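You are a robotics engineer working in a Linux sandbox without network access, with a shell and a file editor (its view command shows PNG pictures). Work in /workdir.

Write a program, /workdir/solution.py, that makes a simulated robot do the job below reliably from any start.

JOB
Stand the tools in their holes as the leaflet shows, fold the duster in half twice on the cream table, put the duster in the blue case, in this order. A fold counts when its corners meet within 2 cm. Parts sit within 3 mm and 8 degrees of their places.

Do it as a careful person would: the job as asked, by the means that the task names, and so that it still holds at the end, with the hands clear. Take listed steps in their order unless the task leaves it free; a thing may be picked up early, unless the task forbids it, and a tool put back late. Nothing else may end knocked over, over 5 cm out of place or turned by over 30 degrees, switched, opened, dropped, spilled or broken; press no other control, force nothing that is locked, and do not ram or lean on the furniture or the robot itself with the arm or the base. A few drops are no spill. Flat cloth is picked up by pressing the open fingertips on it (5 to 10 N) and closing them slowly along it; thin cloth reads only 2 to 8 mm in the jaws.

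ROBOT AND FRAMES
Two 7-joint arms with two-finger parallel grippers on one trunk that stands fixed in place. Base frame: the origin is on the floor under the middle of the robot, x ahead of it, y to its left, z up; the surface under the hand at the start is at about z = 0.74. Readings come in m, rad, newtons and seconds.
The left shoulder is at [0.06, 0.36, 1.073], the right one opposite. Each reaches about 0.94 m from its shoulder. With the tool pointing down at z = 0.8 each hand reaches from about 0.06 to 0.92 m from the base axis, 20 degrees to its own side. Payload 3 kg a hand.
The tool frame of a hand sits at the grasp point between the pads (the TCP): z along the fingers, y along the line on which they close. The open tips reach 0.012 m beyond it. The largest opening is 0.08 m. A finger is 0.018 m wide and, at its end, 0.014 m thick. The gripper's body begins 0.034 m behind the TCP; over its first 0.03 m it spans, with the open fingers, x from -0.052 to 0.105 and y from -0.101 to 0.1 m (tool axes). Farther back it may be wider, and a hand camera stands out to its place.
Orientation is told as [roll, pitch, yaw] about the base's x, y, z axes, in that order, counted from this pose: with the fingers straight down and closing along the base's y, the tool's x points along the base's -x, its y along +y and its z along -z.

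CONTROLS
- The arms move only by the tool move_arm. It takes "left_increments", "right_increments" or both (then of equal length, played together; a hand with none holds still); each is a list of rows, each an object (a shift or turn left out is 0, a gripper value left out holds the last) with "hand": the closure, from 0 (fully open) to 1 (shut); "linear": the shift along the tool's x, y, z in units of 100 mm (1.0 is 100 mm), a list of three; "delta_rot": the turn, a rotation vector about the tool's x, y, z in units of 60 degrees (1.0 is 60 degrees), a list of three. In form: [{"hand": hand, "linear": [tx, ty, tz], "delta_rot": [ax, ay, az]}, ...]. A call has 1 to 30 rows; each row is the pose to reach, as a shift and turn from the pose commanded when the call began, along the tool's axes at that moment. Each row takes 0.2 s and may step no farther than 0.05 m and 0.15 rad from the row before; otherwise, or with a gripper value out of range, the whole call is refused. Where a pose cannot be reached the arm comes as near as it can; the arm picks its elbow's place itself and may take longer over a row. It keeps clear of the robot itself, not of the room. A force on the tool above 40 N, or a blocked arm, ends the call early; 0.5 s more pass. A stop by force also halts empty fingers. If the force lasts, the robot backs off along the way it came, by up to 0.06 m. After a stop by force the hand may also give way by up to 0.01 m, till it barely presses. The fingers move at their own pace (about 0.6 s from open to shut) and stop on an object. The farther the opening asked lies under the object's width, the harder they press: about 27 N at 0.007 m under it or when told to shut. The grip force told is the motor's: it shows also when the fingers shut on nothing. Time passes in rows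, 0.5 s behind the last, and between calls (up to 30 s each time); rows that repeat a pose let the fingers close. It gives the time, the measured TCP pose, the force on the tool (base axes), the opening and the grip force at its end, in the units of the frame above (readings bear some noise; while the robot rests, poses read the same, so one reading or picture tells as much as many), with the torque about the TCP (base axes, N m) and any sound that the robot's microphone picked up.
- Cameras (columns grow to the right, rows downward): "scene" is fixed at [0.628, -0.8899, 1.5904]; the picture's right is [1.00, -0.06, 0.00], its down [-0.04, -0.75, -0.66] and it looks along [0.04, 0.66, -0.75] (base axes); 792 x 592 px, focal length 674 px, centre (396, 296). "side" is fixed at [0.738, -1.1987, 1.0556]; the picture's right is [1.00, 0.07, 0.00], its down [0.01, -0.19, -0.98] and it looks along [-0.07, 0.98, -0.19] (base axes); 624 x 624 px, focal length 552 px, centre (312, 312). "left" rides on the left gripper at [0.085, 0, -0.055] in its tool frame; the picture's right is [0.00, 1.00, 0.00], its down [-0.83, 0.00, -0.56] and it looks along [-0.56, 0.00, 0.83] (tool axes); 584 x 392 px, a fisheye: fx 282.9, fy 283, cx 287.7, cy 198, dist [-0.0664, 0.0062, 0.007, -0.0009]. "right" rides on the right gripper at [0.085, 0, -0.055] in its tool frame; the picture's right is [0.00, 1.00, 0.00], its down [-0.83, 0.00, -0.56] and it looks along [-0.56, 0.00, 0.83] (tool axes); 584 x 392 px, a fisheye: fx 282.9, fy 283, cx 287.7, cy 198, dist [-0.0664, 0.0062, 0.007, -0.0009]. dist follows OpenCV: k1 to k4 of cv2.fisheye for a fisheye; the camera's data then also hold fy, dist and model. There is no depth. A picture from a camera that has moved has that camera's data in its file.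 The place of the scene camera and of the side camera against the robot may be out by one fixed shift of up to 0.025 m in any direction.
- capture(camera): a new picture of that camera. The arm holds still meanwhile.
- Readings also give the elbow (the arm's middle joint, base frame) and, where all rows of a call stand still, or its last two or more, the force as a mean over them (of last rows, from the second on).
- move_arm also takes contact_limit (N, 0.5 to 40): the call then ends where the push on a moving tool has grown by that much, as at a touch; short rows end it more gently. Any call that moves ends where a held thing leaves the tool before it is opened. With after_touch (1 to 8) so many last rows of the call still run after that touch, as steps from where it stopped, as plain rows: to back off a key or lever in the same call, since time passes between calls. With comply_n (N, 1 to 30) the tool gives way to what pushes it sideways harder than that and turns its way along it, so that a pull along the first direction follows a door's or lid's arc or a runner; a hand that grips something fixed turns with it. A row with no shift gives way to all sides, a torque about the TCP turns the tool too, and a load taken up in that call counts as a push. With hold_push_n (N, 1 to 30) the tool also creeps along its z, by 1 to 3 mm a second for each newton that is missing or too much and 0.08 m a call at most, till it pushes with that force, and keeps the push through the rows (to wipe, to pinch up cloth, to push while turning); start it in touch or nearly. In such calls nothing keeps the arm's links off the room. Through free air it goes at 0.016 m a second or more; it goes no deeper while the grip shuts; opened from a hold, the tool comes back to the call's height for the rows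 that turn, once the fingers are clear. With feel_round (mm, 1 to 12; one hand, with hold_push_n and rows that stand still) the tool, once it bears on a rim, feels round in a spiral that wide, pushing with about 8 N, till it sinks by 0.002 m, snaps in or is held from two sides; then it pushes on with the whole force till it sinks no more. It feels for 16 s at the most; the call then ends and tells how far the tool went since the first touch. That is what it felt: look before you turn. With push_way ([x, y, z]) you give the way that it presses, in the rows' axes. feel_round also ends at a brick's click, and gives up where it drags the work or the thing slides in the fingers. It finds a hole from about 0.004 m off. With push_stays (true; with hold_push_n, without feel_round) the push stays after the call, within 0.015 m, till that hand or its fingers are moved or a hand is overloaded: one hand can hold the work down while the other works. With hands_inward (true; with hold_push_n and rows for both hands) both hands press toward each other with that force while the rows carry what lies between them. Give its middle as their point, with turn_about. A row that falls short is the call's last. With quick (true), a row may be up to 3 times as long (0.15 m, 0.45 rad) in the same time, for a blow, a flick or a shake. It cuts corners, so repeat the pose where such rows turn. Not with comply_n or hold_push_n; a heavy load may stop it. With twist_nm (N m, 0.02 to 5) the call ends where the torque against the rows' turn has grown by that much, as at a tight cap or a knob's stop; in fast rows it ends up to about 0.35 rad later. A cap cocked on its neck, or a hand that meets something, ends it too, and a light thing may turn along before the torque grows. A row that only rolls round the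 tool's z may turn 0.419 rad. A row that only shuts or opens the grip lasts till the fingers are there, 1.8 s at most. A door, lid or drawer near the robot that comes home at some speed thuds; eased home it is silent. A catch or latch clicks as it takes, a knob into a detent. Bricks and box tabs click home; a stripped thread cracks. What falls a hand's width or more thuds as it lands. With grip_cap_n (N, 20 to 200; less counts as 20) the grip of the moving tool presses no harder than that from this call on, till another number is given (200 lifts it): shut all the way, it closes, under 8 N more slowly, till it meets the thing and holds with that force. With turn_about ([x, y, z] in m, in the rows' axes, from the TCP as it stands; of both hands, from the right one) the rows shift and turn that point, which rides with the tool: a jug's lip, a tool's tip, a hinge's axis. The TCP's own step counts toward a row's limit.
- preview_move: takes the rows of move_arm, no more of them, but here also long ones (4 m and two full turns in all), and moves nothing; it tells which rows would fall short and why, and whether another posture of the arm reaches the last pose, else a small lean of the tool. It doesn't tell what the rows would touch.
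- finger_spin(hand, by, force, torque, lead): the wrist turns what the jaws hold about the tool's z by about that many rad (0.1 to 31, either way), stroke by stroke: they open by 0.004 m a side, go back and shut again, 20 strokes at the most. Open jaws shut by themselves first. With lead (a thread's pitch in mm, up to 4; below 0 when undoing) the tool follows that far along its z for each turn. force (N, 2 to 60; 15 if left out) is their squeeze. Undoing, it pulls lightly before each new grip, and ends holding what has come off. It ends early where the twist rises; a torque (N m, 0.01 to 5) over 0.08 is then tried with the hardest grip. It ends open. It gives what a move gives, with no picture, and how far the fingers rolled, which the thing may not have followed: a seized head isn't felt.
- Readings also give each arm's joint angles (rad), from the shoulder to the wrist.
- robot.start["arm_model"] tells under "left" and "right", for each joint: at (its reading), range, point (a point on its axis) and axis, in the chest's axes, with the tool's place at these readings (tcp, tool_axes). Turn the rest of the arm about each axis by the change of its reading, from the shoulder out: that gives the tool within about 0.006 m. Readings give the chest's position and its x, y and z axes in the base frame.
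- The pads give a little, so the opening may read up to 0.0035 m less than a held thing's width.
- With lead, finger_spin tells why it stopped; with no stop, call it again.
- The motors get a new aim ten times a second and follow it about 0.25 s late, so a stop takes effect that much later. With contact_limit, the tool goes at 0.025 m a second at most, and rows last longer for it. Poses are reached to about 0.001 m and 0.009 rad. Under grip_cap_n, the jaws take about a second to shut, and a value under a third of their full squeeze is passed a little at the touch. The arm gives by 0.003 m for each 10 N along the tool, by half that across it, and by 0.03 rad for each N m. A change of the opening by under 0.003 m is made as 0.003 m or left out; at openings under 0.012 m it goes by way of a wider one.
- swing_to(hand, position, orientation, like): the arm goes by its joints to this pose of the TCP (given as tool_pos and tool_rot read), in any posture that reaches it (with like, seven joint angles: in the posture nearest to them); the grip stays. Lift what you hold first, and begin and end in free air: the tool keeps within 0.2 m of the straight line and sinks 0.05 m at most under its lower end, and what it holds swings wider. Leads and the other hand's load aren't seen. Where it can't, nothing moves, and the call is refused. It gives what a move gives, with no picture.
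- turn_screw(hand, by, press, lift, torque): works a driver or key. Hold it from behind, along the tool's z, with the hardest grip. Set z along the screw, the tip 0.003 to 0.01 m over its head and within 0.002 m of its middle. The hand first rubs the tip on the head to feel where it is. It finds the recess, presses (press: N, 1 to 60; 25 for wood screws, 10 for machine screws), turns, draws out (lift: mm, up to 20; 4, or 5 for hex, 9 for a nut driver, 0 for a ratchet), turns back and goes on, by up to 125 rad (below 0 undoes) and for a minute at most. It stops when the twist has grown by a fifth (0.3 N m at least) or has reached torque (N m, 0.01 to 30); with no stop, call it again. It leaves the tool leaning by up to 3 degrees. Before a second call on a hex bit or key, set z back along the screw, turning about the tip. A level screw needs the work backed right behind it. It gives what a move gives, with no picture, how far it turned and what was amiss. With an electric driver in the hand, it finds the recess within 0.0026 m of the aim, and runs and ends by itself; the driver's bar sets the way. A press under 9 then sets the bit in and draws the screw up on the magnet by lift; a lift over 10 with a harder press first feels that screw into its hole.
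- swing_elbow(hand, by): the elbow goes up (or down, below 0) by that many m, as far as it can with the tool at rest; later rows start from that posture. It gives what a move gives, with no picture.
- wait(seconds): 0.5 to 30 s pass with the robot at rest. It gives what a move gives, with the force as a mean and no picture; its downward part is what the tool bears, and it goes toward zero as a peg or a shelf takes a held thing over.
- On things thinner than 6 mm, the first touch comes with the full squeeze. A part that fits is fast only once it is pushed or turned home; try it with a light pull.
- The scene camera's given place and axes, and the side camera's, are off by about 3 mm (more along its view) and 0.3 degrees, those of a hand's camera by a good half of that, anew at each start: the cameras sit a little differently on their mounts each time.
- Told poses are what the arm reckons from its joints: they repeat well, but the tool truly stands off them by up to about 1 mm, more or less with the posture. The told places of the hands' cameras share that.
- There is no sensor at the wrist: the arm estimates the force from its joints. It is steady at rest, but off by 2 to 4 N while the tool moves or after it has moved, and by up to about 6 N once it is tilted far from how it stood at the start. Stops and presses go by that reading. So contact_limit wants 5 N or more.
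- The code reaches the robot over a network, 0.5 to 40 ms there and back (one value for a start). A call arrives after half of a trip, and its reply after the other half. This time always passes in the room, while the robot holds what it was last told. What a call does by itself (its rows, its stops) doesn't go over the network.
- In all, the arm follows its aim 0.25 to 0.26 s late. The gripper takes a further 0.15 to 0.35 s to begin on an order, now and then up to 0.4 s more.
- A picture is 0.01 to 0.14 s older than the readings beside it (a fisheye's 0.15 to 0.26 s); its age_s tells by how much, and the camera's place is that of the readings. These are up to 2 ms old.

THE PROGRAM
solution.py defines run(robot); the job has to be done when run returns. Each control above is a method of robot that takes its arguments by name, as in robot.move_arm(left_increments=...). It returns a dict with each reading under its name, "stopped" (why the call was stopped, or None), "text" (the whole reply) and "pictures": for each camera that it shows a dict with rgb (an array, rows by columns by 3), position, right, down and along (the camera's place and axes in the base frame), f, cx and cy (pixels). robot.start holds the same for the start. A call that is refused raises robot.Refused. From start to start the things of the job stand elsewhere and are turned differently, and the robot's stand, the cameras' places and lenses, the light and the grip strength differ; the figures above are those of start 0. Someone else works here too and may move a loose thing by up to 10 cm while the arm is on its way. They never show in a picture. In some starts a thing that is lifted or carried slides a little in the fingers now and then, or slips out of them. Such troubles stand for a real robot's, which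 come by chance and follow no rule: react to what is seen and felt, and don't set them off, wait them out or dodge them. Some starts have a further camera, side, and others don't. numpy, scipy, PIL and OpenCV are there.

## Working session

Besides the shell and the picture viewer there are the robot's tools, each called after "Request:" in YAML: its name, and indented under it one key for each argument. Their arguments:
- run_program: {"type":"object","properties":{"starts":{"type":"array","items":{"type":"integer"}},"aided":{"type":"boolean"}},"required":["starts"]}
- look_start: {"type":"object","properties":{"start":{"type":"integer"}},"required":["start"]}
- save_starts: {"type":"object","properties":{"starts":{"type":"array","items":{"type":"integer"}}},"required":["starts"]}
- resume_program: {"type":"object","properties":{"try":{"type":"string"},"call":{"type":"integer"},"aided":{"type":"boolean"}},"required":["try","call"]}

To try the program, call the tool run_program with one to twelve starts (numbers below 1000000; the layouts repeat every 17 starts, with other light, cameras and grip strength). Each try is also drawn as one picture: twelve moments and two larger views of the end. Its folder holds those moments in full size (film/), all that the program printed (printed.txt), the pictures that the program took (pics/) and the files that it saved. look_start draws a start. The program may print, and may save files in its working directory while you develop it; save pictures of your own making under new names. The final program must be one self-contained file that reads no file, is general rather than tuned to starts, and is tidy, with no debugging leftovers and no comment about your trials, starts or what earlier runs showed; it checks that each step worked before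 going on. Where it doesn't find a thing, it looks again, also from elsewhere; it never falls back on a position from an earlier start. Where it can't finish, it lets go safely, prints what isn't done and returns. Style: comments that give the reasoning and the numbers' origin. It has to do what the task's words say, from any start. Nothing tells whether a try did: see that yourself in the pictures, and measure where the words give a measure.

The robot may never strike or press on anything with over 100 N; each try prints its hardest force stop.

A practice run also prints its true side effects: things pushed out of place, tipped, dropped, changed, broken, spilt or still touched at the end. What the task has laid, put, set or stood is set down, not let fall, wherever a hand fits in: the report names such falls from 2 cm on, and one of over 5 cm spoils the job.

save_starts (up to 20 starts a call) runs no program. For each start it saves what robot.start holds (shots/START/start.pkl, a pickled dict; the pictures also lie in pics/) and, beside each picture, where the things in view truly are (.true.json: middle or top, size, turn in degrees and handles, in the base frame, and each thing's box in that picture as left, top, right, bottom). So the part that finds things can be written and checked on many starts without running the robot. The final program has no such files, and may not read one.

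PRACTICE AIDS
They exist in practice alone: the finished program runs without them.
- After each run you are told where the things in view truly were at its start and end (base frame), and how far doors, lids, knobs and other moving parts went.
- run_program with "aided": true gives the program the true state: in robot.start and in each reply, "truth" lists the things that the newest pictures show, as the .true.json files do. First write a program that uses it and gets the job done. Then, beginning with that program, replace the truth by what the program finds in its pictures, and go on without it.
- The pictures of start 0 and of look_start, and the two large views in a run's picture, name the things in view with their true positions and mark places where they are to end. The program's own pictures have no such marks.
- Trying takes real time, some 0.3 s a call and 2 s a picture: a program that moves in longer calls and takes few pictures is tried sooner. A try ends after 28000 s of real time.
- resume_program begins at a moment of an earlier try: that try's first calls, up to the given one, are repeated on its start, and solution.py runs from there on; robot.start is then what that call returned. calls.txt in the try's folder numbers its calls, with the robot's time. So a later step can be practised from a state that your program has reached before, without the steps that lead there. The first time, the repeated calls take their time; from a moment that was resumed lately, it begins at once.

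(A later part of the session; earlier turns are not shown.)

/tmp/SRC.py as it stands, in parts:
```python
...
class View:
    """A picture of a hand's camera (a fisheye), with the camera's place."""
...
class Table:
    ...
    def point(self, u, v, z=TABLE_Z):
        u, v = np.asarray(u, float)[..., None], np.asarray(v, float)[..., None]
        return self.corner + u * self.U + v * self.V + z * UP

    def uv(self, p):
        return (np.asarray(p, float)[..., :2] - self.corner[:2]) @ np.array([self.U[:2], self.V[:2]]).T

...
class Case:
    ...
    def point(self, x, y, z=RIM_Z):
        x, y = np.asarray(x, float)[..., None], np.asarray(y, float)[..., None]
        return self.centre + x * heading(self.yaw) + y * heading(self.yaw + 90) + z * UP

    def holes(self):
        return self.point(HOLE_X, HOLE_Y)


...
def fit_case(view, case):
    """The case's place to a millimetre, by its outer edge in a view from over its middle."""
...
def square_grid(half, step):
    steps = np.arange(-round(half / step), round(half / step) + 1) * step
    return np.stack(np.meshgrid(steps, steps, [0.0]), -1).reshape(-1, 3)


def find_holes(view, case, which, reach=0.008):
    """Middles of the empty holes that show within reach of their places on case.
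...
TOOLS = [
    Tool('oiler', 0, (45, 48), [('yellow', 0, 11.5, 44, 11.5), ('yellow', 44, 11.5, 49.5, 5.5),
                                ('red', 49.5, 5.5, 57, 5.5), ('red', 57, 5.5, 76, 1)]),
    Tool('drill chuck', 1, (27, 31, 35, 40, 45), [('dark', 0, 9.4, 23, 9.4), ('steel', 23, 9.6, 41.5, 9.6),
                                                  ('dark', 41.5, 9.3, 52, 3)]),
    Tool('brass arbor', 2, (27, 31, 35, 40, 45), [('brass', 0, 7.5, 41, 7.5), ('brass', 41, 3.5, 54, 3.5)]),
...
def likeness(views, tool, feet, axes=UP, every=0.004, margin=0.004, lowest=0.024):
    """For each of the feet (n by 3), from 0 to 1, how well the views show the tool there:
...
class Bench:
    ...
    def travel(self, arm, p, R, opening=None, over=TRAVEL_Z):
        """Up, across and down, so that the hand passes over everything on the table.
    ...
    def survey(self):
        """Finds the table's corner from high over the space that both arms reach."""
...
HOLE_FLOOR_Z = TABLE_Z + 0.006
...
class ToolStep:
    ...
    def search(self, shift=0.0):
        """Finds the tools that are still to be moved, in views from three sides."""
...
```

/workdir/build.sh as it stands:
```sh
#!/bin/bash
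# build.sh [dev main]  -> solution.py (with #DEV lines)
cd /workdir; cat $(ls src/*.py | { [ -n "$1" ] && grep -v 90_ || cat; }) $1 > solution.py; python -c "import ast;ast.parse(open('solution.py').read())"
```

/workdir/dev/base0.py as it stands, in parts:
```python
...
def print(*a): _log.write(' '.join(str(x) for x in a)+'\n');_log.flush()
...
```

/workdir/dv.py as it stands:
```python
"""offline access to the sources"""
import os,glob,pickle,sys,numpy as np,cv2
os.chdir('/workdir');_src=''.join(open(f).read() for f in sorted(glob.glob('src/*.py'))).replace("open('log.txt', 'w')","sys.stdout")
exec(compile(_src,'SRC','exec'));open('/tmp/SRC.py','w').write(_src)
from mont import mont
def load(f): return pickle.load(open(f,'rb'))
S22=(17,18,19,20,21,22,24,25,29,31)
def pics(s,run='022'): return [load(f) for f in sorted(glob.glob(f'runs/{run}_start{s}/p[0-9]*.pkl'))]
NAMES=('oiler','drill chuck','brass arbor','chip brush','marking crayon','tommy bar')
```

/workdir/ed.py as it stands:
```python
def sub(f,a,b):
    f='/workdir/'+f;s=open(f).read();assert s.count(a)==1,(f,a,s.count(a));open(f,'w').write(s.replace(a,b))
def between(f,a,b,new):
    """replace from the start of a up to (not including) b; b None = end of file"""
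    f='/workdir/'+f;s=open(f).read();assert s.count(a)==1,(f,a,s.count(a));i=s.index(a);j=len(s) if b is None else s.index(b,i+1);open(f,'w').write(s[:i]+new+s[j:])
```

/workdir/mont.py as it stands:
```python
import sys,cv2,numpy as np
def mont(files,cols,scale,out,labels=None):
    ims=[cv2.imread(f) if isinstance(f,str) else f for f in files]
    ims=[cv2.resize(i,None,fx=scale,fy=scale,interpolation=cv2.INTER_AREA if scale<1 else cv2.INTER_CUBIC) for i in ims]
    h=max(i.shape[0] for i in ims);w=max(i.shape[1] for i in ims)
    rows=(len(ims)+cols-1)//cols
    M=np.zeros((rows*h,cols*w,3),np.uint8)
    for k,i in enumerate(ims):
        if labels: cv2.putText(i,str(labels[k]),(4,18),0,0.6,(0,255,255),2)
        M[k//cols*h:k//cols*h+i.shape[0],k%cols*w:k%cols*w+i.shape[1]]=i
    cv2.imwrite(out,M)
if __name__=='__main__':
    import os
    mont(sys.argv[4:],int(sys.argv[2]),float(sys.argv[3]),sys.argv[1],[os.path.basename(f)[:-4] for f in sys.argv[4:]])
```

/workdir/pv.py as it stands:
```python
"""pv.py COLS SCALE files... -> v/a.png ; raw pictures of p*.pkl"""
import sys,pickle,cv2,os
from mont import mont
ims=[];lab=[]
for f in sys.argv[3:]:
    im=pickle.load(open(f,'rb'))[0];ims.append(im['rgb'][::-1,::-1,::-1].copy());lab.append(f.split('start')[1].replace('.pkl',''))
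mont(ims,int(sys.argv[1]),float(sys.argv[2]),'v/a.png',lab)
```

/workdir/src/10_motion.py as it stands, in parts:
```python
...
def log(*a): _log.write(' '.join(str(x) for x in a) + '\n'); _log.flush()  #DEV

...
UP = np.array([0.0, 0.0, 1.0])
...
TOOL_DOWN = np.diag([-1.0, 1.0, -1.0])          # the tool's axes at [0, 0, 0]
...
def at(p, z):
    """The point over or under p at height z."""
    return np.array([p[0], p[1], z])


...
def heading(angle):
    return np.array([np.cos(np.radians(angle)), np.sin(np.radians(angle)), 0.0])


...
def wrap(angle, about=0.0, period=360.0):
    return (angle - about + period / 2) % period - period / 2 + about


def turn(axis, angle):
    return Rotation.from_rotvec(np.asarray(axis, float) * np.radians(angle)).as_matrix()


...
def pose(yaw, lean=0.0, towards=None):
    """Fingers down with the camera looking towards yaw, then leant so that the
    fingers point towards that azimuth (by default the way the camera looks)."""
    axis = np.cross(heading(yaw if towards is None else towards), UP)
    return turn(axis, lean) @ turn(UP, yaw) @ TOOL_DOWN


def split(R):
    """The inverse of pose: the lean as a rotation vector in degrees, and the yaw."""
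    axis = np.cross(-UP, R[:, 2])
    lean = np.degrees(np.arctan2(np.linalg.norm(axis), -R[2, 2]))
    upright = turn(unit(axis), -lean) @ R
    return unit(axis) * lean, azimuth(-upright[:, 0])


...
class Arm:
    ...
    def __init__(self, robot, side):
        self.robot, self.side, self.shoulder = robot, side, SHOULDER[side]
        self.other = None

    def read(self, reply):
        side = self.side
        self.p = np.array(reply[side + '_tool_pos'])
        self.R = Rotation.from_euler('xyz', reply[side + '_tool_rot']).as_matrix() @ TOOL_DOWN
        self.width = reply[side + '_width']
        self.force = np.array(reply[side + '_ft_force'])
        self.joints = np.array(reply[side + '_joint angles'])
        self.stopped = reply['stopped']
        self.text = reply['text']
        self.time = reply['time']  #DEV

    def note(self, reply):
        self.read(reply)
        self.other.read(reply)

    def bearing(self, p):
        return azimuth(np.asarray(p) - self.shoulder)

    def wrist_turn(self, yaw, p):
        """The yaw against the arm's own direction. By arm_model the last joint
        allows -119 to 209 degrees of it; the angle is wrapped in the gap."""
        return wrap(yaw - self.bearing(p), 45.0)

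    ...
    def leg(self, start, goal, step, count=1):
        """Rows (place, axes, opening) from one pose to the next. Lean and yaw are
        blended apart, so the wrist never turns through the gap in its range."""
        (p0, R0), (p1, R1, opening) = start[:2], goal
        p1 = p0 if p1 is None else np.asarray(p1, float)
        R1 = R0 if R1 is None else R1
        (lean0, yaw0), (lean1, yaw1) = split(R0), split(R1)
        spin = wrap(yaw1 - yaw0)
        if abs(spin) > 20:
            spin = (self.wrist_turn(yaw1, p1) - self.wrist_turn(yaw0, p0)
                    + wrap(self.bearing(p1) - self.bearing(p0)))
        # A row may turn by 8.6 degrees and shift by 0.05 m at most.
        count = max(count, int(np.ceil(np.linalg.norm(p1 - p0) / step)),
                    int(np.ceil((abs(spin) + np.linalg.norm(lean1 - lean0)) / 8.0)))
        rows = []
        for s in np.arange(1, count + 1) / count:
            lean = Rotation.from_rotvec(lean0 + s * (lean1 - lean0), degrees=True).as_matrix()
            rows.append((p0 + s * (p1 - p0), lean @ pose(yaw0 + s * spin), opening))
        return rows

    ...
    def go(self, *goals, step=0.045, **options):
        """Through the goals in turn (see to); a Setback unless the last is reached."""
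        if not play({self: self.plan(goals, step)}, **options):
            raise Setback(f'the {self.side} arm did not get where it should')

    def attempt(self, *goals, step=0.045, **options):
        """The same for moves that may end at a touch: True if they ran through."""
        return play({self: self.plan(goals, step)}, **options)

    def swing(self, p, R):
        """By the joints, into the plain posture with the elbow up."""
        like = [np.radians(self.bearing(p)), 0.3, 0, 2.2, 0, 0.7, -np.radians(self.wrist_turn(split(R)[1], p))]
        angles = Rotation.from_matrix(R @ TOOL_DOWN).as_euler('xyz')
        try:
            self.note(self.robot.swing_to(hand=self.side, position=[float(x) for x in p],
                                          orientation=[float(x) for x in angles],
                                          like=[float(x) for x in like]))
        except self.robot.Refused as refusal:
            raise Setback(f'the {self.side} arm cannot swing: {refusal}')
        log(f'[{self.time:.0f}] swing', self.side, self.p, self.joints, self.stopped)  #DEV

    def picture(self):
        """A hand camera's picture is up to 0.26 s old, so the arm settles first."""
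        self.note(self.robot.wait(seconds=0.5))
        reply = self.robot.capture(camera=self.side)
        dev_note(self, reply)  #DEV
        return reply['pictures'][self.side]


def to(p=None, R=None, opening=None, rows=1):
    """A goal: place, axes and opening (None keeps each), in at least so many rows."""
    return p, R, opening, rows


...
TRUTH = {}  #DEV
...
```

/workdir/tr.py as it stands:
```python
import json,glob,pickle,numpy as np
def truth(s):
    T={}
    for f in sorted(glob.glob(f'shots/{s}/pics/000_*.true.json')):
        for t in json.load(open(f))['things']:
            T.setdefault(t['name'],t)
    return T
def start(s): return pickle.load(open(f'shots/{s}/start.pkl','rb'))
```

```bash
cd /workdir; cat dev/e3.py; echo ------; cat dev/e4.py; echo -----; cat dev/e6.py
```

```text
def run(robot):
    T=frame(robot)
    A=Arm(robot,'right');L=Arm(robot,'left')
    i=handover(robot,A,L,T);RA=aim(-45,90);RL=aim(-45,80)
    slide(A,T)
    for att in range(3):
        A.go(W(0.4,-0.05,1.0),aim(0,90))
        L.path([(W(0.1,0.18,1.2),aim(-45,60)),(W(0.27,0.14,1.17),aim(-45,42))]);robot.wait(seconds=1)
        L.path([(W(0.27,0.14,1.11),None),(W(-0.1,0.2,0.82),aim(-45,80))],step=0.025)
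        im,d=top(A,W(0.2,0.1,0),1.0,az=45)
        a=L.p[:2];g=cloth_pts(im,W(0.1,0.14,0));r=np.linalg.norm(g-a,axis=1);tip=g[np.argmax(r)];ax=unit(tip-a);g=g[(r>0.25)]
        off=(g-a)@rot2(ax,90);p=g[np.argmax(abs(off))];n=rot2(unit(p-a),90)*-np.sign(off[np.argmax(abs(off))])
        print('P',uv(p),'off',off.min(),off.max(),'s',np.linalg.norm(p-tip),pinch2(A,p+0.0*n,n,0.06,near=-45))
        for k in range(2):
            d0=np.linalg.norm(A.p-L.p)-0.03
            two(A,L,0.02,0.12,1.13,d0,RA,RL);d=taut(A,L,d0)
            two(A,L,0.01,0.0,1.02,d,RA,RL);two(A,L,0.01,0.265,0.775,d,RA,RL,step=0.025)
            A.path([(None,None,0.3,2),(P(A.cp,0.86),None)])
            im,t=top(A,W(0.2,0.1,0),1.05,az=45);C=np.array(t['own_corners'])
            i=np.argmin(np.linalg.norm(C-L.p,axis=1));s=[(i+1)%4,(i+3)%4];j=min(s,key=lambda j:C[j]@V)
            if np.linalg.norm(C[s[0]]-C[s[1]])<0.05 or t['lies_open']>0.85 or k==1: break
            b,ang=bisect(im,C[j]);print('D',uv(C[j]),ang,pinch2(A,C[j][:2]+0.012*b,rot2(b,90),0.06,near=0))
        if t['lies_open']>0.8: break
    else: return
    L.path([(None,None,0.3,2),(P(L.cp,0.9),None)]);im,t=top(A,W(0.2,0.1,0),1.05,az=45);C=np.array(t['own_corners'])
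    f=sorted(range(4),key=lambda j:C[j]@V);jl,jr=sorted(f[:2],key=lambda j:C[j]@U);kl,kr=sorted(f[2:],key=lambda j:C[j]@U)
    print('MARK',A.last['time'])
    A.go(W(0.3,0.0,0.9),RA)
    for H,j,sg in((L,jl,1),(A,jr,-1)):
        print('pinch',pinch2(H,(C[j]+sg*0.012*U-0.003*V)[:2],V[:2],0.06,R=aim(-45,90)))
    d=np.linalg.norm(A.p-L.p);u0=uv(L.p)[0];RL=RA
    two(A,L,u0,0.12,0.95,d,RA,RL);two(A,L,0.02,0.15,1.06,d,RA,RL);t=snap(L);C=np.array(t['own_corners']);print('grip',np.round(L.R.T@(C[jl]-L.p),3),np.round(A.R.T@(C[jr]-A.p),3),[uv(c).tolist() for c in C])
    two(A,L,0.02,0.19,1.01,d,RA,RL,step=0.02);two(A,L,0.02,0.02,0.875,d,RA,RL,step=0.02);t=snap(L);snap(A);C=np.array(t['own_corners']);print([uv(c).tolist() for c in C])
    v=(uv(C[kl])[1]+uv(C[kr])[1])/2;u0=(uv(C[kl])[0]+uv(C[kr])[0]-d)/2
    two(A,L,u0,v-0.06,0.82,d,RA,RL,step=0.02);two(A,L,u0,v-0.025,0.765,d,RA,RL,step=0.01);snap(L);snap(A)
    both(A,[(None,None,0.3,3),(P(A.cp,0.86),None,None,4)],L,[(None,None,0.3,3),(P(L.cp,0.86),None,None,4)]);snap(L);snap(A)
    L.go(W(-0.1,0.3,1.0));im,t=top(A,W(0.17,0.1,0),1.0,az=45);C=np.array(t['own_corners']);print('FOLD',np.round(C[jl]-C[kl],3),np.round(C[jr]-C[kr],3))
------
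ROLL=10
def run(robot):
    T=frame(robot)
    A=Arm(robot,'right');L=Arm(robot,'left');RA=RL=aim(-45,90)
    C=np.array(T['duster']['own_corners']);jl=np.argmin(np.linalg.norm(C-L.p,axis=1));jr=np.argmin(np.linalg.norm(C-A.p,axis=1));kl=[(jl+1)%4,(jl+3)%4];kl.remove(jr);kl=kl[0];kr=6-jl-jr-kl
    d=np.linalg.norm(A.p-L.p);u0=uv(L.p)[0];print('d',d)
    two(A,L,u0,0.08,0.95,d,RA,RL);two(A,L,-0.012,0.06,1.05,d,RA,RL);two(A,L,-0.012,-0.06,1.05,d,RA,RL,step=0.03);two(A,L,-0.012,-0.05,0.86,d,RA,RL,step=0.03)
    two(A,L,-0.012,0.12,0.83,d,RA,RL,step=0.02);two(A,L,-0.012,0.28,0.87,d,RA,RL,step=0.02);t=snap(L);C=np.array(t['own_corners']);print(cs(t))
    v=(uv(C[kl])[1]+uv(C[kr])[1])/2;u0=(uv(C[kl])[0]+uv(C[kr])[0]-d)/2
    Rr=rolled(RA,U,ROLL)
    two(A,L,u0,v+0.14,0.865,d,RA,RA,step=0.02);two(A,L,u0,v+0.07,0.80,d,Rr,Rr,step=0.02);two(A,L,u0,v+0.04,0.775,d,Rr,Rr,step=0.01);two(A,L,u0,v+0.012,0.764,d,Rr,Rr,step=0.007)
    both(A,[(None,None,0.5,5),(P(A.cp,0.86),RA,None,4)],L,[(None,None,0.5,5),(P(L.cp,0.86),RA,None,4)]);robot.wait(seconds=1);t=snap(L)
    C=np.array(t['own_corners']);print('FOLD',np.round(C[jl]-C[kl],3),np.round(C[jr]-C[kr],3),cs(t));print('MARK',A.last['time'])
    fold2(robot,A,L,t)
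def fold2(robot,A,L,t):
    C=np.array([uv(c) for c in t['own_corners']]);C=C[np.argsort(C[:,0])];n=C[:2].mean(0);e=C[2:].mean(0);vr=n[1]+0.014;vl=n[1]+0.118
    def RR(roll,ln=22): return rolled(rolled(aim(45,90),U,ln),V,roll),rolled(rolled(aim(-135,90),U,-ln),V,roll)
    def mv(u,z,roll,h=None,step=0.015,dv=0):
        Ra,Rl=RR(roll);pa=W(u,vr-dv,z)-0.012*Ra[:,2];pl=W(u,vl+dv,z)-0.012*Rl[:,2]
        n=max(len(A.rows([(pa,Ra)],step)),len(L.rows([(pl,Rl)],step)));both(A,[(pa,Ra,h,n)],L,[(pl,Rl,h,n)])
    both(A,[(W(0.1,-0.0,0.9),aim(45,90))],L,[(W(-0.05,0.35,0.9),aim(-135,90))])
    mv(-0.04,0.84,-40,0.1,0.04,0.05);mv(-0.04,0.775,-40,None,0.02);mv(-0.003,0.743,-40);print(A.q,L.q);snap(A)
    cl=[(None,None,0.1+0.9*k/5) for k in range(1,6)]+[(None,None,1,2)];both(A,cl,L,cl);print('grip',A.w,L.w,A.F,L.F)
    dl=0.09;f=e[0]-dl
    mv(-0.003-dl,0.76,-40);t=snap(A);print(cs(t));C=np.array([uv(c) for c in t['own_corners']]);C=C[np.argsort(C[:,0])];f=C[2:,0].mean()
    mv(f-0.21,0.83,-20);mv(f-0.135,0.86,0);snap(A);mv(f-0.07,0.80,8);mv(f-0.04,0.775,8,step=0.01);mv(f-0.02,0.762,8,step=0.007);t=snap(A);print(cs(t));print(A.q,L.q)
    both(A,[(None,None,0.5,5),(A.cp+0.02*U+0.02*Z,None,None,2),(P(A.cp-0.04*V,0.86),None,None,3)],L,[(None,None,0.5,5),(L.cp+0.02*U+0.02*Z,None,None,2),(P(L.cp+0.04*V,0.86),None,None,3)])
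    L.go(W(-0.2,0.35,1.0));im,t=top(A,W(0.12,0.15,0),0.95,az=45);snap(A);print('FOLD2',cs(t),'MARK',A.last['time'])
-----
def hd(th): return np.cos(th)*U+np.sin(th)*V
def run(robot):
    T=frame(robot)
    A=Arm(robot,'right');L=Arm(robot,'left');print(cs(T['duster']))
    Q=np.array([uv(c) for c in T['duster']['corners']]);Q=Q[np.argsort(Q[:,0])];n=Q[:2].mean(0)
    op=0.05;h=1-op/0.08;g=W(n[0]+0.035-op/2,n[1],0);R=aim(45,90)
    A.path([(P(g,0.80),R,h),(P(g,0.775),None,h,2)]);A.go(P(g,0.745),contact_limit=6);print('z',A.p[2]);g=A.cp.copy();way=[0,0,1]
    A.path([(None,None,h,2)]+[(g+U*(op-x)/2,None,1-x/0.08) for x in np.linspace(op,0.014,10)[1:]]+[(None,None,1,3)],hold_push_n=7,push_way=way);print('w',A.w,A.p[2])
    t=snap(A);print(cs(t))
    g=P(A.cp,0.775);r=0.09;k=0.04;piv=g+r*U;wp=[(g,None)]
    for th in np.linspace(np.pi,0,25)[1:]:
        piv=piv+hd(th)*k*np.pi/24;wp.append((piv+r*hd(th),aim(45+np.degrees(th-np.pi),90)))
    A.path(wp[:13]);t=snap(A);print(cs(t),A.w);A.path(wp[13:]);t=snap(A);print(cs(t),A.w)
    c=np.array(T['blue case']['centre']);ci=np.array(T['blue case inside']['top']);s=unit(np.r_[(c-ci)[:2],0]);t=np.cross(Z,s);t*=np.sign(t@U)
    R=ori(yaw_for(t,-135));print(uv(A.p),uv(ci))
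    A.path([(P(ci-0.13*t,0.81),R),(P(ci-0.07*t,0.815),None)],step=0.012);d=snap(A);print(cs(d),A.w)
    A.path([(P(ci-0.0*t,0.80),None),(P(ci+0.03*t,0.78),None),(P(ci+0.045*t,0.762),None)],step=0.01);d=snap(A);print(cs(d),A.w)
    A.path([(A.cp+0.008*t,None,0.6,4),(P(A.cp+0.008*t,0.86),None,None,4)]);im,d=top(A,ci,0.93,az=-20);snap(A);print(d['corners'],ci)
```

```bash
cd /workdir; cat > /tmp/a.py <<'E'
from dv import *
import re
for s in (40,41,42,43,45,47,48,51,52,55):
    P=pics(s,'026');txt=open(f'runs/026_start{s}/log.txt').read()
    m=re.search(r'mount \[(.*?)\] \[(.*?)\]',txt);mount=np.r_[np.array(m[1].split(),float)/1000,np.radians(np.array(m[2].split(),float))]
    tint=View(P[0][0]).tint
    pic,T,p,R=P[-1];v=View(pic,0.08,mount,tint)
    c=T['blue case'];case,con=fit_case(v,Case(*c['centre'][:2],c['yaw']))
    out=[]
    for t in TOOLS:
        seat=at(case.holes()[t.hole],HOLE_FLOOR_Z)
        feet=seat+square_grid(0.004,0.001)
        l=likeness([v],t,feet,UP,0.002,0.002)
        out.append('%.2f%s'%(l.max(),'E' if find_holes(v,case,[t.hole],0.004) else ' '))
    print(s,'%.2f'%con,out)
E
python - < /tmp/a.py; python pv.py 2 1.3 $(ls runs/026_start42/p0*.pkl | tail -1) $(ls runs/026_start48/p0*.pkl | tail -1)
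```

```text
40 0.56 ['1.00 ', '0.48 ', '1.00 ', '0.21 ', '1.00 ', '0.86 ']
41 0.94 ['0.98 ', '0.46 ', '1.00 ', '0.12 ', '1.00 ', '0.86 ']
42 0.93 ['0.99 ', '0.49E', '1.00 ', '0.37 ', '1.00E', '0.84E']
43 0.67 ['0.99 ', '0.49 ', '0.98 ', '0.25 ', '1.00 ', '0.87 ']
45 0.65 ['1.00 ', '0.49 ', '0.95 ', '0.14 ', '1.00 ', '0.87 ']
47 0.90 ['0.76 ', '0.49 ', '1.00 ', '0.09 ', '1.00 ', '0.84 ']
48 0.59 ['0.99 ', '0.47E', '1.00 ', '0.12 ', '1.00E', '0.86 ']
51 0.92 ['1.00 ', '0.50 ', '1.00 ', '0.15 ', '1.00 ', '0.87 ']
52 0.94 ['0.99 ', '0.53 ', '1.00 ', '0.11 ', '1.00 ', '0.84E']
55 0.64 ['0.99 ', '0.42 ', '1.00 ', '0.20 ', '1.00E', '0.87 ']
```

View /workdir/v/a.png

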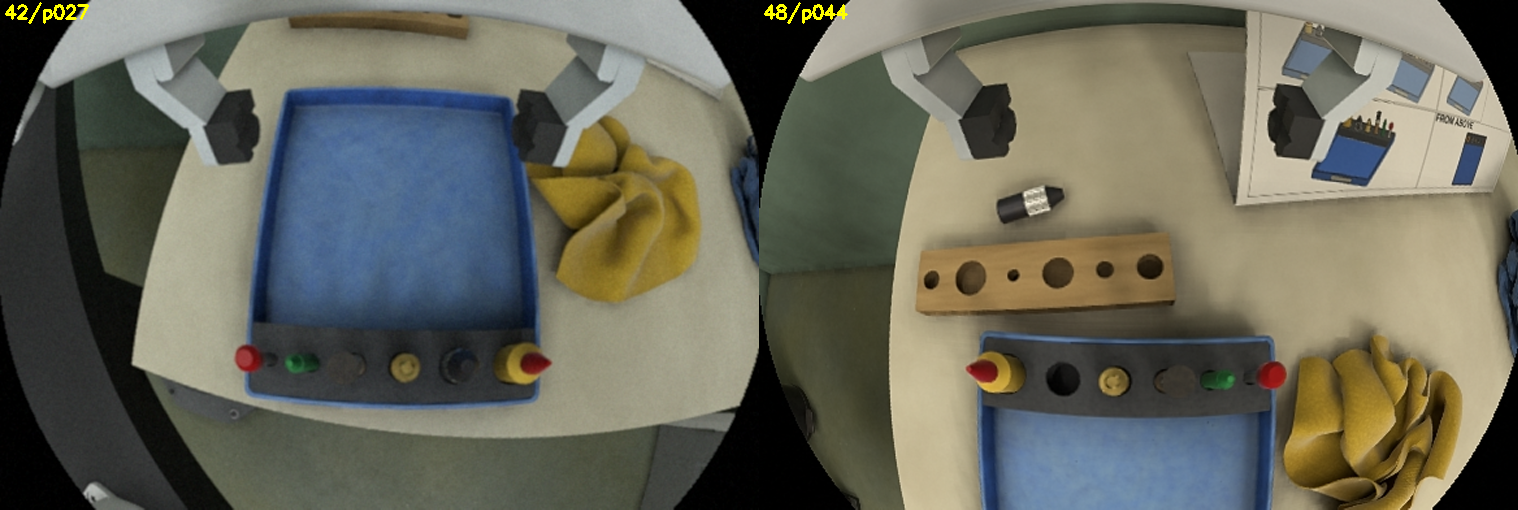

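```bash
cd /workdir; cat lay.py | head -30; python lay.py 2>&1 | head -20; cat ik.py | head -40; ls runs/026_start42/film | head -20
```

```text
from tr import *
U=np.array([1,-1,0])/2**.5;V=np.array([1,1,0])/2**.5
SH={'R':np.array([.06,-.36]),'L':np.array([.06,.36])}
for s in range(17):
    T=truth(s);g=lambda n:np.array(T[n].get('centre',T[n].get('top')))
    O=g('cream table')-.645*U-.314*V;uv=lambda p:'%.2f,%.2f'%((p-O)@U,(p-O)@V)
    st=g('blue case')-g('blue case inside');a=np.degrees(np.arctan2(st@V,st@U));h=g('blue case')+st/np.linalg.norm(st[:2])*0.096
    o=f"{s} O={O[0]:.2f},{O[1]:.2f} case {uv(g('blue case'))} strip@{a:.0f} R{np.linalg.norm(h[:2]-SH['R']):.2f} L{np.linalg.norm(h[:2]-SH['L']):.2f} blk {uv(g('tool block'))} {T['tool block']['turn_deg']+45 if 'turn_deg' in T['tool block'] else ''} |"
    for n in('oiler','drill chuck','brass arbor','chip brush','marking crayon','tommy bar'):
        if n in T:o+=f" {np.linalg.norm(g(n)[:2]-SH['R']):.2f}/{np.linalg.norm(g(n)[:2]-SH['L']):.2f}"
        else:o+=' -'
    if 'blue work t-shirt' in T:
        c=np.array(T['blue work t-shirt']['corners']);o+=' shirt u>%.2f'%((c-O)@U).min()
    print(o)
print(T['tool block'],T['oiler'],T['leaflet'] if 'leaflet' in T else '')
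0 O=0.31,-0.24 case 0.16,0.15 strip@-103 R0.40 L0.76 blk 0.13,0.33  | 0.70/0.66 0.71/0.79 0.75/0.84 0.62/0.65 0.66/0.79 0.64/0.72
1 O=0.31,-0.17 case 0.19,0.17 strip@-12 R0.57 L0.83 blk 0.13,0.33  | 0.73/0.69 0.75/0.76 0.75/0.65 0.66/0.61 0.69/0.74 0.67/0.68
2 O=0.28,-0.20 case 0.22,0.15 strip@-160 R0.42 L0.69 blk 0.15,0.36  | 0.66/0.60 0.72/0.79 0.78/0.63 0.63/0.63 0.68/0.76 0.66/0.70
3 O=0.21,-0.20 case 0.18,0.17 strip@166 R0.42 L0.60 blk 0.16,0.33  | 0.61/0.65 0.55/0.54 0.72/0.57 0.55/0.58 0.58/0.71 0.57/0.65
4 O=0.24,-0.24 case 0.15,0.14 strip@88 R0.49 L0.70 blk 0.11,0.33  | 0.56/0.62 0.64/0.73 0.60/0.75 0.55/0.58 0.59/0.72 0.57/0.65
5 O=0.28,-0.06 case 0.14,0.16 strip@97 R0.63 L0.59 blk 0.13,0.33  | 0.84/0.58 0.71/0.63 0.77/0.70 0.70/0.53 0.71/0.66 0.70/0.60
6 O=0.21,-0.20 case 0.20,0.13 strip@-167 R0.34 L0.64 blk 0.13,0.33  | 0.51/0.56 0.64/0.72 0.52/0.68 0.55/0.55 0.58/0.68 0.56/0.62
7 O=0.31,-0.09 case 0.14,0.12 strip@-2 R0.53 L0.74 blk 0.16,0.37  | 0.65/0.70 0.67/0.58 0.72/0.57 0.75/0.63 0.76/0.75 0.75/0.69
8 O=0.21,-0.20 case 0.19,0.14 strip@-83 R0.33 L0.74 blk 0.14,0.38  | 0.49/0.53 0.53/0.61 0.60/0.71 0.60/0.57 0.63/0.70 0.61/0.64
9 O=0.28,-0.13 case 0.15,0.14 strip@101 R0.57 L0.63 blk 0.13,0.33  | 0.70/0.60 0.74/0.74 0.72/0.65 0.64/0.57 0.67/0.70 0.65/0.64
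10 O=0.28,-0.20 case 0.18,0.15 strip@-101 R0.38 L0.73 blk 0.13,0.33  | 0.61/0.64 0.70/0.76 0.66/0.68 0.61/0.60 0.64/0.74 0.62/0.67
11 O=0.28,-0.06 case 0.14,0.15 strip@85 R0.62 L0.61 blk 0.13,0.33  | 0.79/0.55 0.71/0.63 0.77/0.68 0.70/0.53 0.71/0.66 0.70/0.60
12 O=0.28,-0.20 case 0.22,0.13 strip@162 R0.46 L0.68 blk 0.13,0.33  | 0.67/0.66 0.79/0.63 0.57/0.62 0.61/0.60 0.64/0.74 0.62/0.67
13 O=0.21,-0.20 case 0.18,0.13 strip@-2 R0.43 L0.79 blk 0.15,0.37  | 0.55/0.51 0.52/0.62 0.51/0.58 0.59/0.58 0.62/0.71 0.60/0.65
14 O=0.35,-0.13 case 0.18,0.17 strip@83 R0.67 L0.75 blk 0.13,0.33  | 0.77/0.65 0.77/0.70 0.53/0.60 0.71/0.63 0.73/0.76 0.72/0.69
15 O=0.24,-0.17 case 0.16,0.12 strip@-178 R0.39 L0.58 blk 0.14,0.33  | 0.55/0.62 0.54/0.56 0.57/0.69 0.60/0.57 0.63/0.70 0.61/0.64
16 O=0.21,-0.20 case 0.18,0.16 strip@0 R0.47 L0.79 blk 0.14,0.31  | 0.63/0.70 0.61/0.61 0.70/0.55 0.53/0.56 0.56/0.69 0.54/0.63
{'name': 'tool block', 'centre': [0.527, -0.08, 0.749], 'size': [0.192, 0.048, 0.018], 'yaw': -46.0, 'tilt': 0, 'foot_top_z': [0.74, 0.758], 'box': [139, 70, 251, 196]} {'name': 'oiler', 'centre': [0.617, -0.06, 0.778], 'size': [0.023, 0.023, 0.076], 'yaw': 157.0, 'tilt': 0, 'foot_top_z': [0.74, 0.816], 'box': [197, 186, 219, 227]} 
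import numpy as np,pickle
from scipy.spatial.transform import Rotation as Rot
AM=pickle.load(open('/workdir/shots/0/start.pkl','rb'))['arm_model']
CH=np.array([0,0,1.0729])
def fk(side,q):
    m=AM[side];R=np.eye(3);t=np.zeros(3);pts=[];ax=[]
    for i in range(7):
        p=np.array(m['point'][i]);a=np.array(m['axis'][i]);pts.append(R@p+t+CH);ax.append(R@a)
        Q=Rot.from_rotvec(a*(q[i]-m['at'][i])).as_matrix();t=t+R@(p-Q@p);R=R@Q
    return R@np.array(m['tcp'])+t+CH,R@np.array(m['tool_axes']).T,np.array(pts),np.array(ax)
def ik(side,p,R,q,it=30):
    q=np.array(q,float);rg=np.array(AM[side]['range']);mid=rg.mean(1);hw=(rg[:,1]-rg[:,0])/2
    for _ in range(it):
        p0,R0,pts,ax=fk(side,q);e=np.r_[p-p0,0.3*Rot.from_matrix(R@R0.T).as_rotvec()]
        J=np.vstack([np.cross(ax,p0-pts).T,0.3*ax.T]);Jp=J.T@np.linalg.inv(J@J.T+1e-4*np.eye(6))
        g=-0.05*((q-mid)/hw)**7
        q=np.clip(q+np.clip(Jp@e+(np.eye(7)-Jp@J)@g,-.2,.2),rg[:,0],rg[:,1])
    p0,R0,pts,ax=fk(side,q)
    return q,np.linalg.norm(p-p0),np.degrees(np.linalg.norm(Rot.from_matrix(R@R0.T).as_rotvec())),pts
def follow(side,wps,q=None):
    q=np.array(AM[side]['at'] if q is None else q)
    for p1,R1 in wps:
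        p,R,_,_=fk(side,q);rv=Rot.from_matrix(R.T@R1).as_rotvec();p1=np.array(p1)
        for s in np.linspace(0,1,16)[1:]: q,e,a,pts=ik(side,p+(p1-p)*s,R@Rot.from_rotvec(rv*s).as_matrix(),q,6 if s<1 else 30)
        print(side,np.round(p1,2),'err %.3f %.1f'%(e,a),np.round(q,2),'elbow',np.round(pts[3],2),'wrist',np.round(pts[5],2))
    return q
def aim(az,down,spin=0):
    return Rot.from_euler('ZYZ',[az,down-90,spin],degrees=True).as_matrix()@np.diag([-1.,1,-1])
00_0s.png
01_19s.png
02_36s.png
03_54s.png
04_79s.png
05_98s.png
06_128s.png
07_155s.png
08_186s.png
09_225s.png
10_277s.png
11_323s.png
```

```bash
cd /workdir; python - <<'E'
import cv2,glob,numpy as np
fs=sorted(glob.glob('runs/026_start42/film/*'));print(fs[-3:])
a=cv2.imread(fs[-1]);b=cv2.imread(fs[-3]);print(a.shape,b.shape)
h=520
cv2.imwrite('v/a.png',np.hstack([cv2.resize(x,(int(x.shape[1]*h/x.shape[0]),h)) for x in (a,b)]))
E
```

```text
['runs/026_start42/film/09_225s.png', 'runs/026_start42/film/10_277s.png', 'runs/026_start42/film/11_323s.png']
(400, 640, 3) (400, 640, 3)
```

View /workdir/v/a.png

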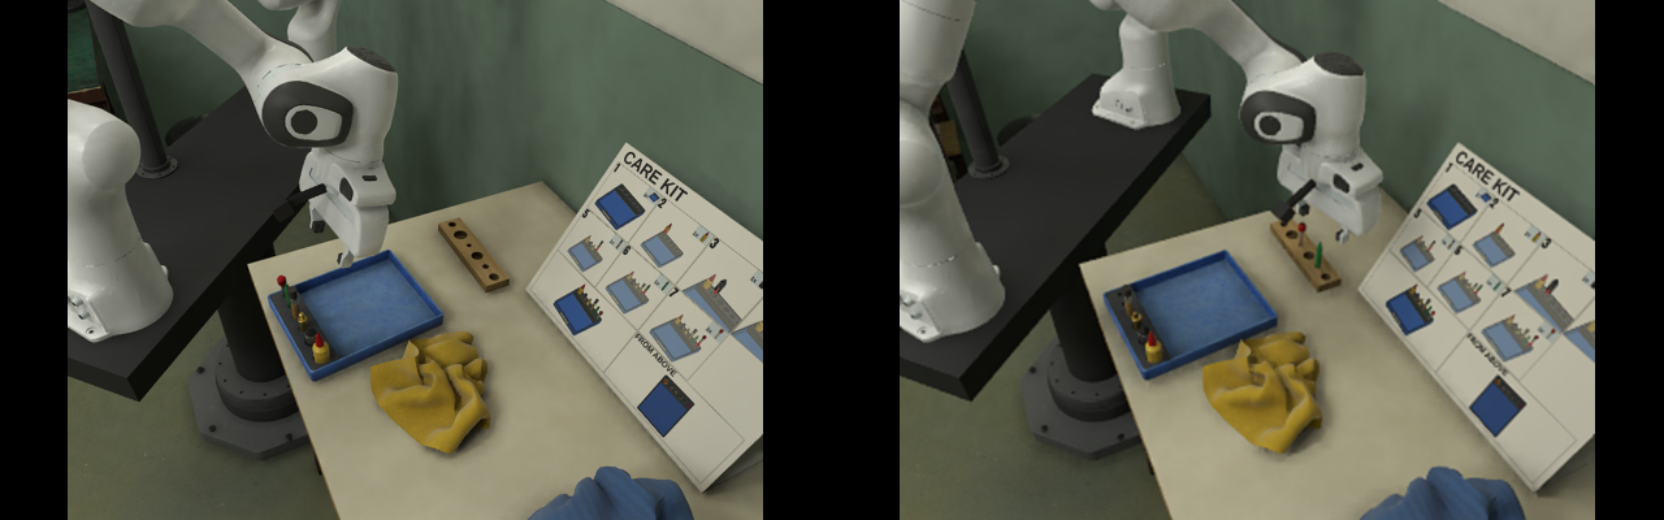

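```bash
cd /workdir
python - <<'E'
import pickle,numpy as np
AM=pickle.load(open('/workdir/shots/0/start.pkl','rb'))['arm_model']
for s in AM: print(s,np.round(AM[s]['range'],2).tolist())
E
grep -n "towards" src/*.py
cat > dev/m2.py <<'E'

def run(robot):
    b=Bench(robot);v=b.survey();T=b.table;A=b.right
    log('table',T.corner,T.yaw,TRUTH.get('cream table'))
    for vv in (0.36,):
      for z in (0.735,0.745,0.749):
        R=pose(T.yaw)
        b.travel(A,T.point(-0.04,vv,0.80),R,0.0);A.go(to(T.point(-0.04,vv,z),rows=4))
        A.attempt(to(T.point(0.02,vv,z),rows=40),contact_limit=6);log('end',z,T.uv(A.p),A.p[2],A.force,A.stopped);A.go(to(T.point(-0.04,vv,z)))
    for z in (0.735,):
        R=pose(T.yaw+90)
        b.travel(A,T.point(0.45,-0.04,0.80),R,0.0);A.go(to(T.point(0.45,-0.04,z),rows=4))
        A.attempt(to(T.point(0.45,0.02,z),rows=40),contact_limit=6);log('front',z,T.uv(A.p),A.p[2],A.force,A.stopped);A.go(to(T.point(0.45,-0.04,z)))
    A.go(to(T.point(0.45,-0.04,0.9)))
    log(A.joints);A.note(robot.swing_elbow(hand='right',by=-0.08));log(A.time,A.joints,A.text[:300]);A.note(robot.swing_elbow(hand='right',by=0.3));log(A.time,A.joints,A.text[:300])
E
./build.sh dev/m2.py
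```

```text
left [[-2.86, 2.86], [-1.73, 1.73], [-2.86, 2.86], [0.1, 3.04], [-2.86, 2.86], [-0.58, 3.12], [-3.65, 2.08]]
right [[-2.86, 2.86], [-1.73, 1.73], [-2.86, 2.86], [0.1, 3.04], [-2.86, 2.86], [-0.58, 3.12], [-3.65, 2.08]]
src/10_motion.py:68:def pose(yaw, lean=0.0, towards=None):
src/10_motion.py:69:    """Fingers down with the camera looking towards yaw, then leant so that the
src/10_motion.py:70:    fingers point towards that azimuth (by default the way the camera looks)."""
src/10_motion.py:71:    axis = np.cross(heading(yaw if towards is None else towards), UP)
src/10_motion.py:132:        """R, leant away from the shoulder or towards it as little as it takes to reach p."""
src/20_view.py:53:        tilt = np.radians(34)   # the camera looks this far from the tool's z towards the fingers
src/30_things.py:8:# hole to the narrowest, y from the plain end wall towards the strip.
src/30_things.py:177:    """At points on a tool's axis: the unit vectors towards the camera and sideways, both
src/50_tools.py:19:    The fingers spread outwards towards the palm."""
```

Request:
run_program:
  starts: [6]
  aided: true

```text
start 6: the program ran to its end; ended at 56 s after 23 calls; force stops 0; side effects: none; picture: runs/027_start6/film.png
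truly, at the start (base frame, m): blue case middle [0.444, -0.255, 0.753], turned 57.0 degrees; oiler middle [0.454, -0.042, 0.778], turned -15.0 degrees; drill chuck middle [0.633, -0.075, 0.766], turned 101.0 degrees; brass arbor middle [0.527, -0.13, 0.767], turned 3.0 degrees; chip brush middle [0.477, 0.003, 0.787], turned -45.0 degrees; marking crayon middle [0.571, -0.091, 0.781], turned -45.0 degrees; tommy bar middle [0.525, -0.046, 0.778], turned -45.0 degrees; duster middle [0.665, -0.304, 0.76], its own corners [[0.668, -0.208, 0.745], [0.714, -0.284, 0.741], [0.705, -0.365, 0.768], [0.573, -0.279, 0.745]], 21% lying open; cream table top [0.887, -0.435, 0.74], turned -45.0 degrees; blue case inside top [0.463, -0.267, 0.744], turned 57.0 degrees; tool block middle [0.535, -0.055, 0.749], turned -45.0 degrees
truly, at the end (base frame, m): blue case middle [0.444, -0.255, 0.753], turned 57.0 degrees; oiler middle [0.454, -0.042, 0.778], turned -15.0 degrees; drill chuck middle [0.633, -0.075, 0.766], turned 101.0 degrees; brass arbor middle [0.527, -0.13, 0.767], turned 3.0 degrees; chip brush middle [0.477, 0.003, 0.787], turned -45.0 degrees; marking crayon middle [0.571, -0.091, 0.781], turned -45.0 degrees; tommy bar middle [0.525, -0.046, 0.778], turned -45.0 degrees; duster middle [0.665, -0.304, 0.76], its own corners [[0.668, -0.208, 0.745], [0.714, -0.284, 0.741], [0.705, -0.365, 0.768], [0.573, -0.279, 0.745]], 21% lying open; cream table top [0.887, -0.435, 0.74], turned -45.0 degrees; blue case inside top [0.463, -0.267, 0.744], turned 57.0 degrees; blue work t-shirt middle [0.898, -0.534, 0.784], its own corners (two of the hem, then the upper outer ends) [[0.838, -0.605, 0.743], [0.893, -0.514, 0.742], [0.928, -0.678, 0.752], [0.808, -0.54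, 0.741]], the middle of its top edge [0.997, -0.479, 0.745], 12% lying open
```

```bash
cd /workdir; cut -c1-420 runs/027_start6/log.txt
```

```text
table [ 0.193  -0.2046  0.    ] -45.08052098468941 {'name': 'cream table', 'top': [0.887, -0.435, 0.74], 'size': [1.29, 0.628], 'yaw': -45.0}
end 0.735 [-0.0085  0.3601] 0.7357 [-0.5 -0.1  0. ] stopped in row 24 (right hand): the force on the tool changed by as much as was asked; the commanded pose now lies on the row's line, as far along as the tool got
end 0.745 [-0.0087  0.3593] 0.7441 [-1.8  1.   0. ] stopped in row 25 (right hand): the force on the tool changed by as much as was asked; the commanded pose now lies on the row's line, as far along as the tool got
end 0.749 [-0.0085  0.36  ] 0.749 [-1.2 -0.6 -0.1] stopped in row 25 (right hand): the force on the tool changed by as much as was asked; the commanded pose now lies on the row's line, as far along as the tool got
front 0.735 [ 0.4498 -0.0055] 0.7353 [-1.   0.   0.2] stopped in row 26 (right hand): the force on the tool changed by as much as was asked; the commanded pose now lies on the row's line, as far along as the tool got
[ 0.031  0.054 -0.452  2.52   0.051  0.571 -1.244]
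54.7 [ 1.093  0.733 -1.485  2.44   0.998  0.923 -1.897] time: 54.7
left_tool_pos: [0.4197, 0.3001, 1.1327]
left_tool_rot: [0.004, 0.0, -0.173]
left_ft_force: [0.0, -0.5, -0.8]
left_ft_torque: [-0.08, -0.13, 0.15]
left_width: 0.0799
left_grip_force: 0.1
left_joint angles: [0.309, -0.618, -0.119, 2.494, -0.075, 1.262, 0.063]
left_elbow: [-0.0479, 0.405, 1.
56.2 [ 0.897  0.201 -1.29   2.508  0.349  0.606 -1.461] time: 56.2
left_tool_pos: [0.4196, 0.2998, 1.1328]
left_tool_rot: [0.004, 0.0, -0.173]
left_ft_force: [-0.3, -0.4, -0.3]
left_ft_torque: [-0.11, 0.04, 0.02]
left_width: 0.0799
left_grip_force: 0.0
left_joint angles: [0.309, -0.618, -0.119, 2.494, -0.075, 1.262, 0.063]
left_elbow: [-0.0479, 0.405, 1.
```

```bash
cd /workdir; python - <<'E'
from ed import *
f='src/10_motion.py'
between(f,'def pose(','def split(','''def pose(yaw, lean=0.0, roll=0.0):
    """Fingers down with the camera looking towards yaw; then leant so that they point
    that way (about the line on which they close), and rolled so that they point to the left."""
    return turn(heading(yaw), roll) @ turn(heading(yaw - 90), lean) @ turn(UP, yaw) @ TOOL_DOWN


''')
sub(f,'''        self.other = None
''','''        self.mirror = 1 if side == 'right' else -1      # the left arm is the right one's mirror image
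        self.other = None
''')
sub(f,"return wrap(yaw - self.bearing(p), 45.0)","return wrap(self.mirror * (yaw - self.bearing(p)), 45.0)")
sub(f,"spin = (self.wrist_turn(yaw1, p1) - self.wrist_turn(yaw0, p0)\n","spin = (self.mirror * (self.wrist_turn(yaw1, p1) - self.wrist_turn(yaw0, p0))\n")
sub(f,"like = [np.radians(self.bearing(p)), 0.3, 0, 2.2, 0, 0.7, -np.radians(self.wrist_turn(split(R)[1], p))]","like = [np.radians(self.mirror * self.bearing(p)), 0.3, 0, 2.2, 0, 0.7,\n                -np.radians(self.wrist_turn(split(R)[1], p))]")
sub(f,"    def picture(self):",'''    def raise_elbow(self):
        """The arm picks its elbow's place itself and lets it sag to the side over time."""
        try:
            self.note(self.robot.swing_elbow(hand=self.side, by=0.3))
        except self.robot.Refused:
            pass    # it is as high as it gets

    def wait(self, seconds):
        self.note(self.robot.wait(seconds=seconds))

    def picture(self):''')
sub(f,"        self.note(self.robot.wait(seconds=0.5))\n        reply","        self.wait(0.5)\n        reply")
sub(f,"        self.time = reply['time']  #DEV\n","        self.time = reply['time']  #DEV\n        self.elbow = np.array(reply[side + '_elbow'])  #DEV\n")
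E
grep -n "def between" -A8 ed.py; sed -n 64,76p src/10_motion.py
```

```text
3:def between(f,a,b,new):
4-    """replace from the start of a up to (not including) b; b None = end of file"""
5-    f='/workdir/'+f;s=open(f).read();assert s.count(a)==1,(f,a,s.count(a));i=s.index(a);j=len(s) if b is None else s.index(b,i+1);open(f,'w').write(s[:i]+new+s[j:])
def angle_between(A, B):
    return float(np.degrees(Rotation.from_matrix(A.T @ B).magnitude()))


def pose(yaw, lean=0.0, roll=0.0):
    """Fingers down with the camera looking towards yaw; then leant so that they point
    that way (about the line on which they close), and rolled so that they point to the left."""
    return turn(heading(yaw), roll) @ turn(heading(yaw - 90), lean) @ turn(UP, yaw) @ TOOL_DOWN


def split(R):
    """The inverse of pose: the lean as a rotation vector in degrees, and the yaw."""
    axis = np.cross(-UP, R[:, 2])
```

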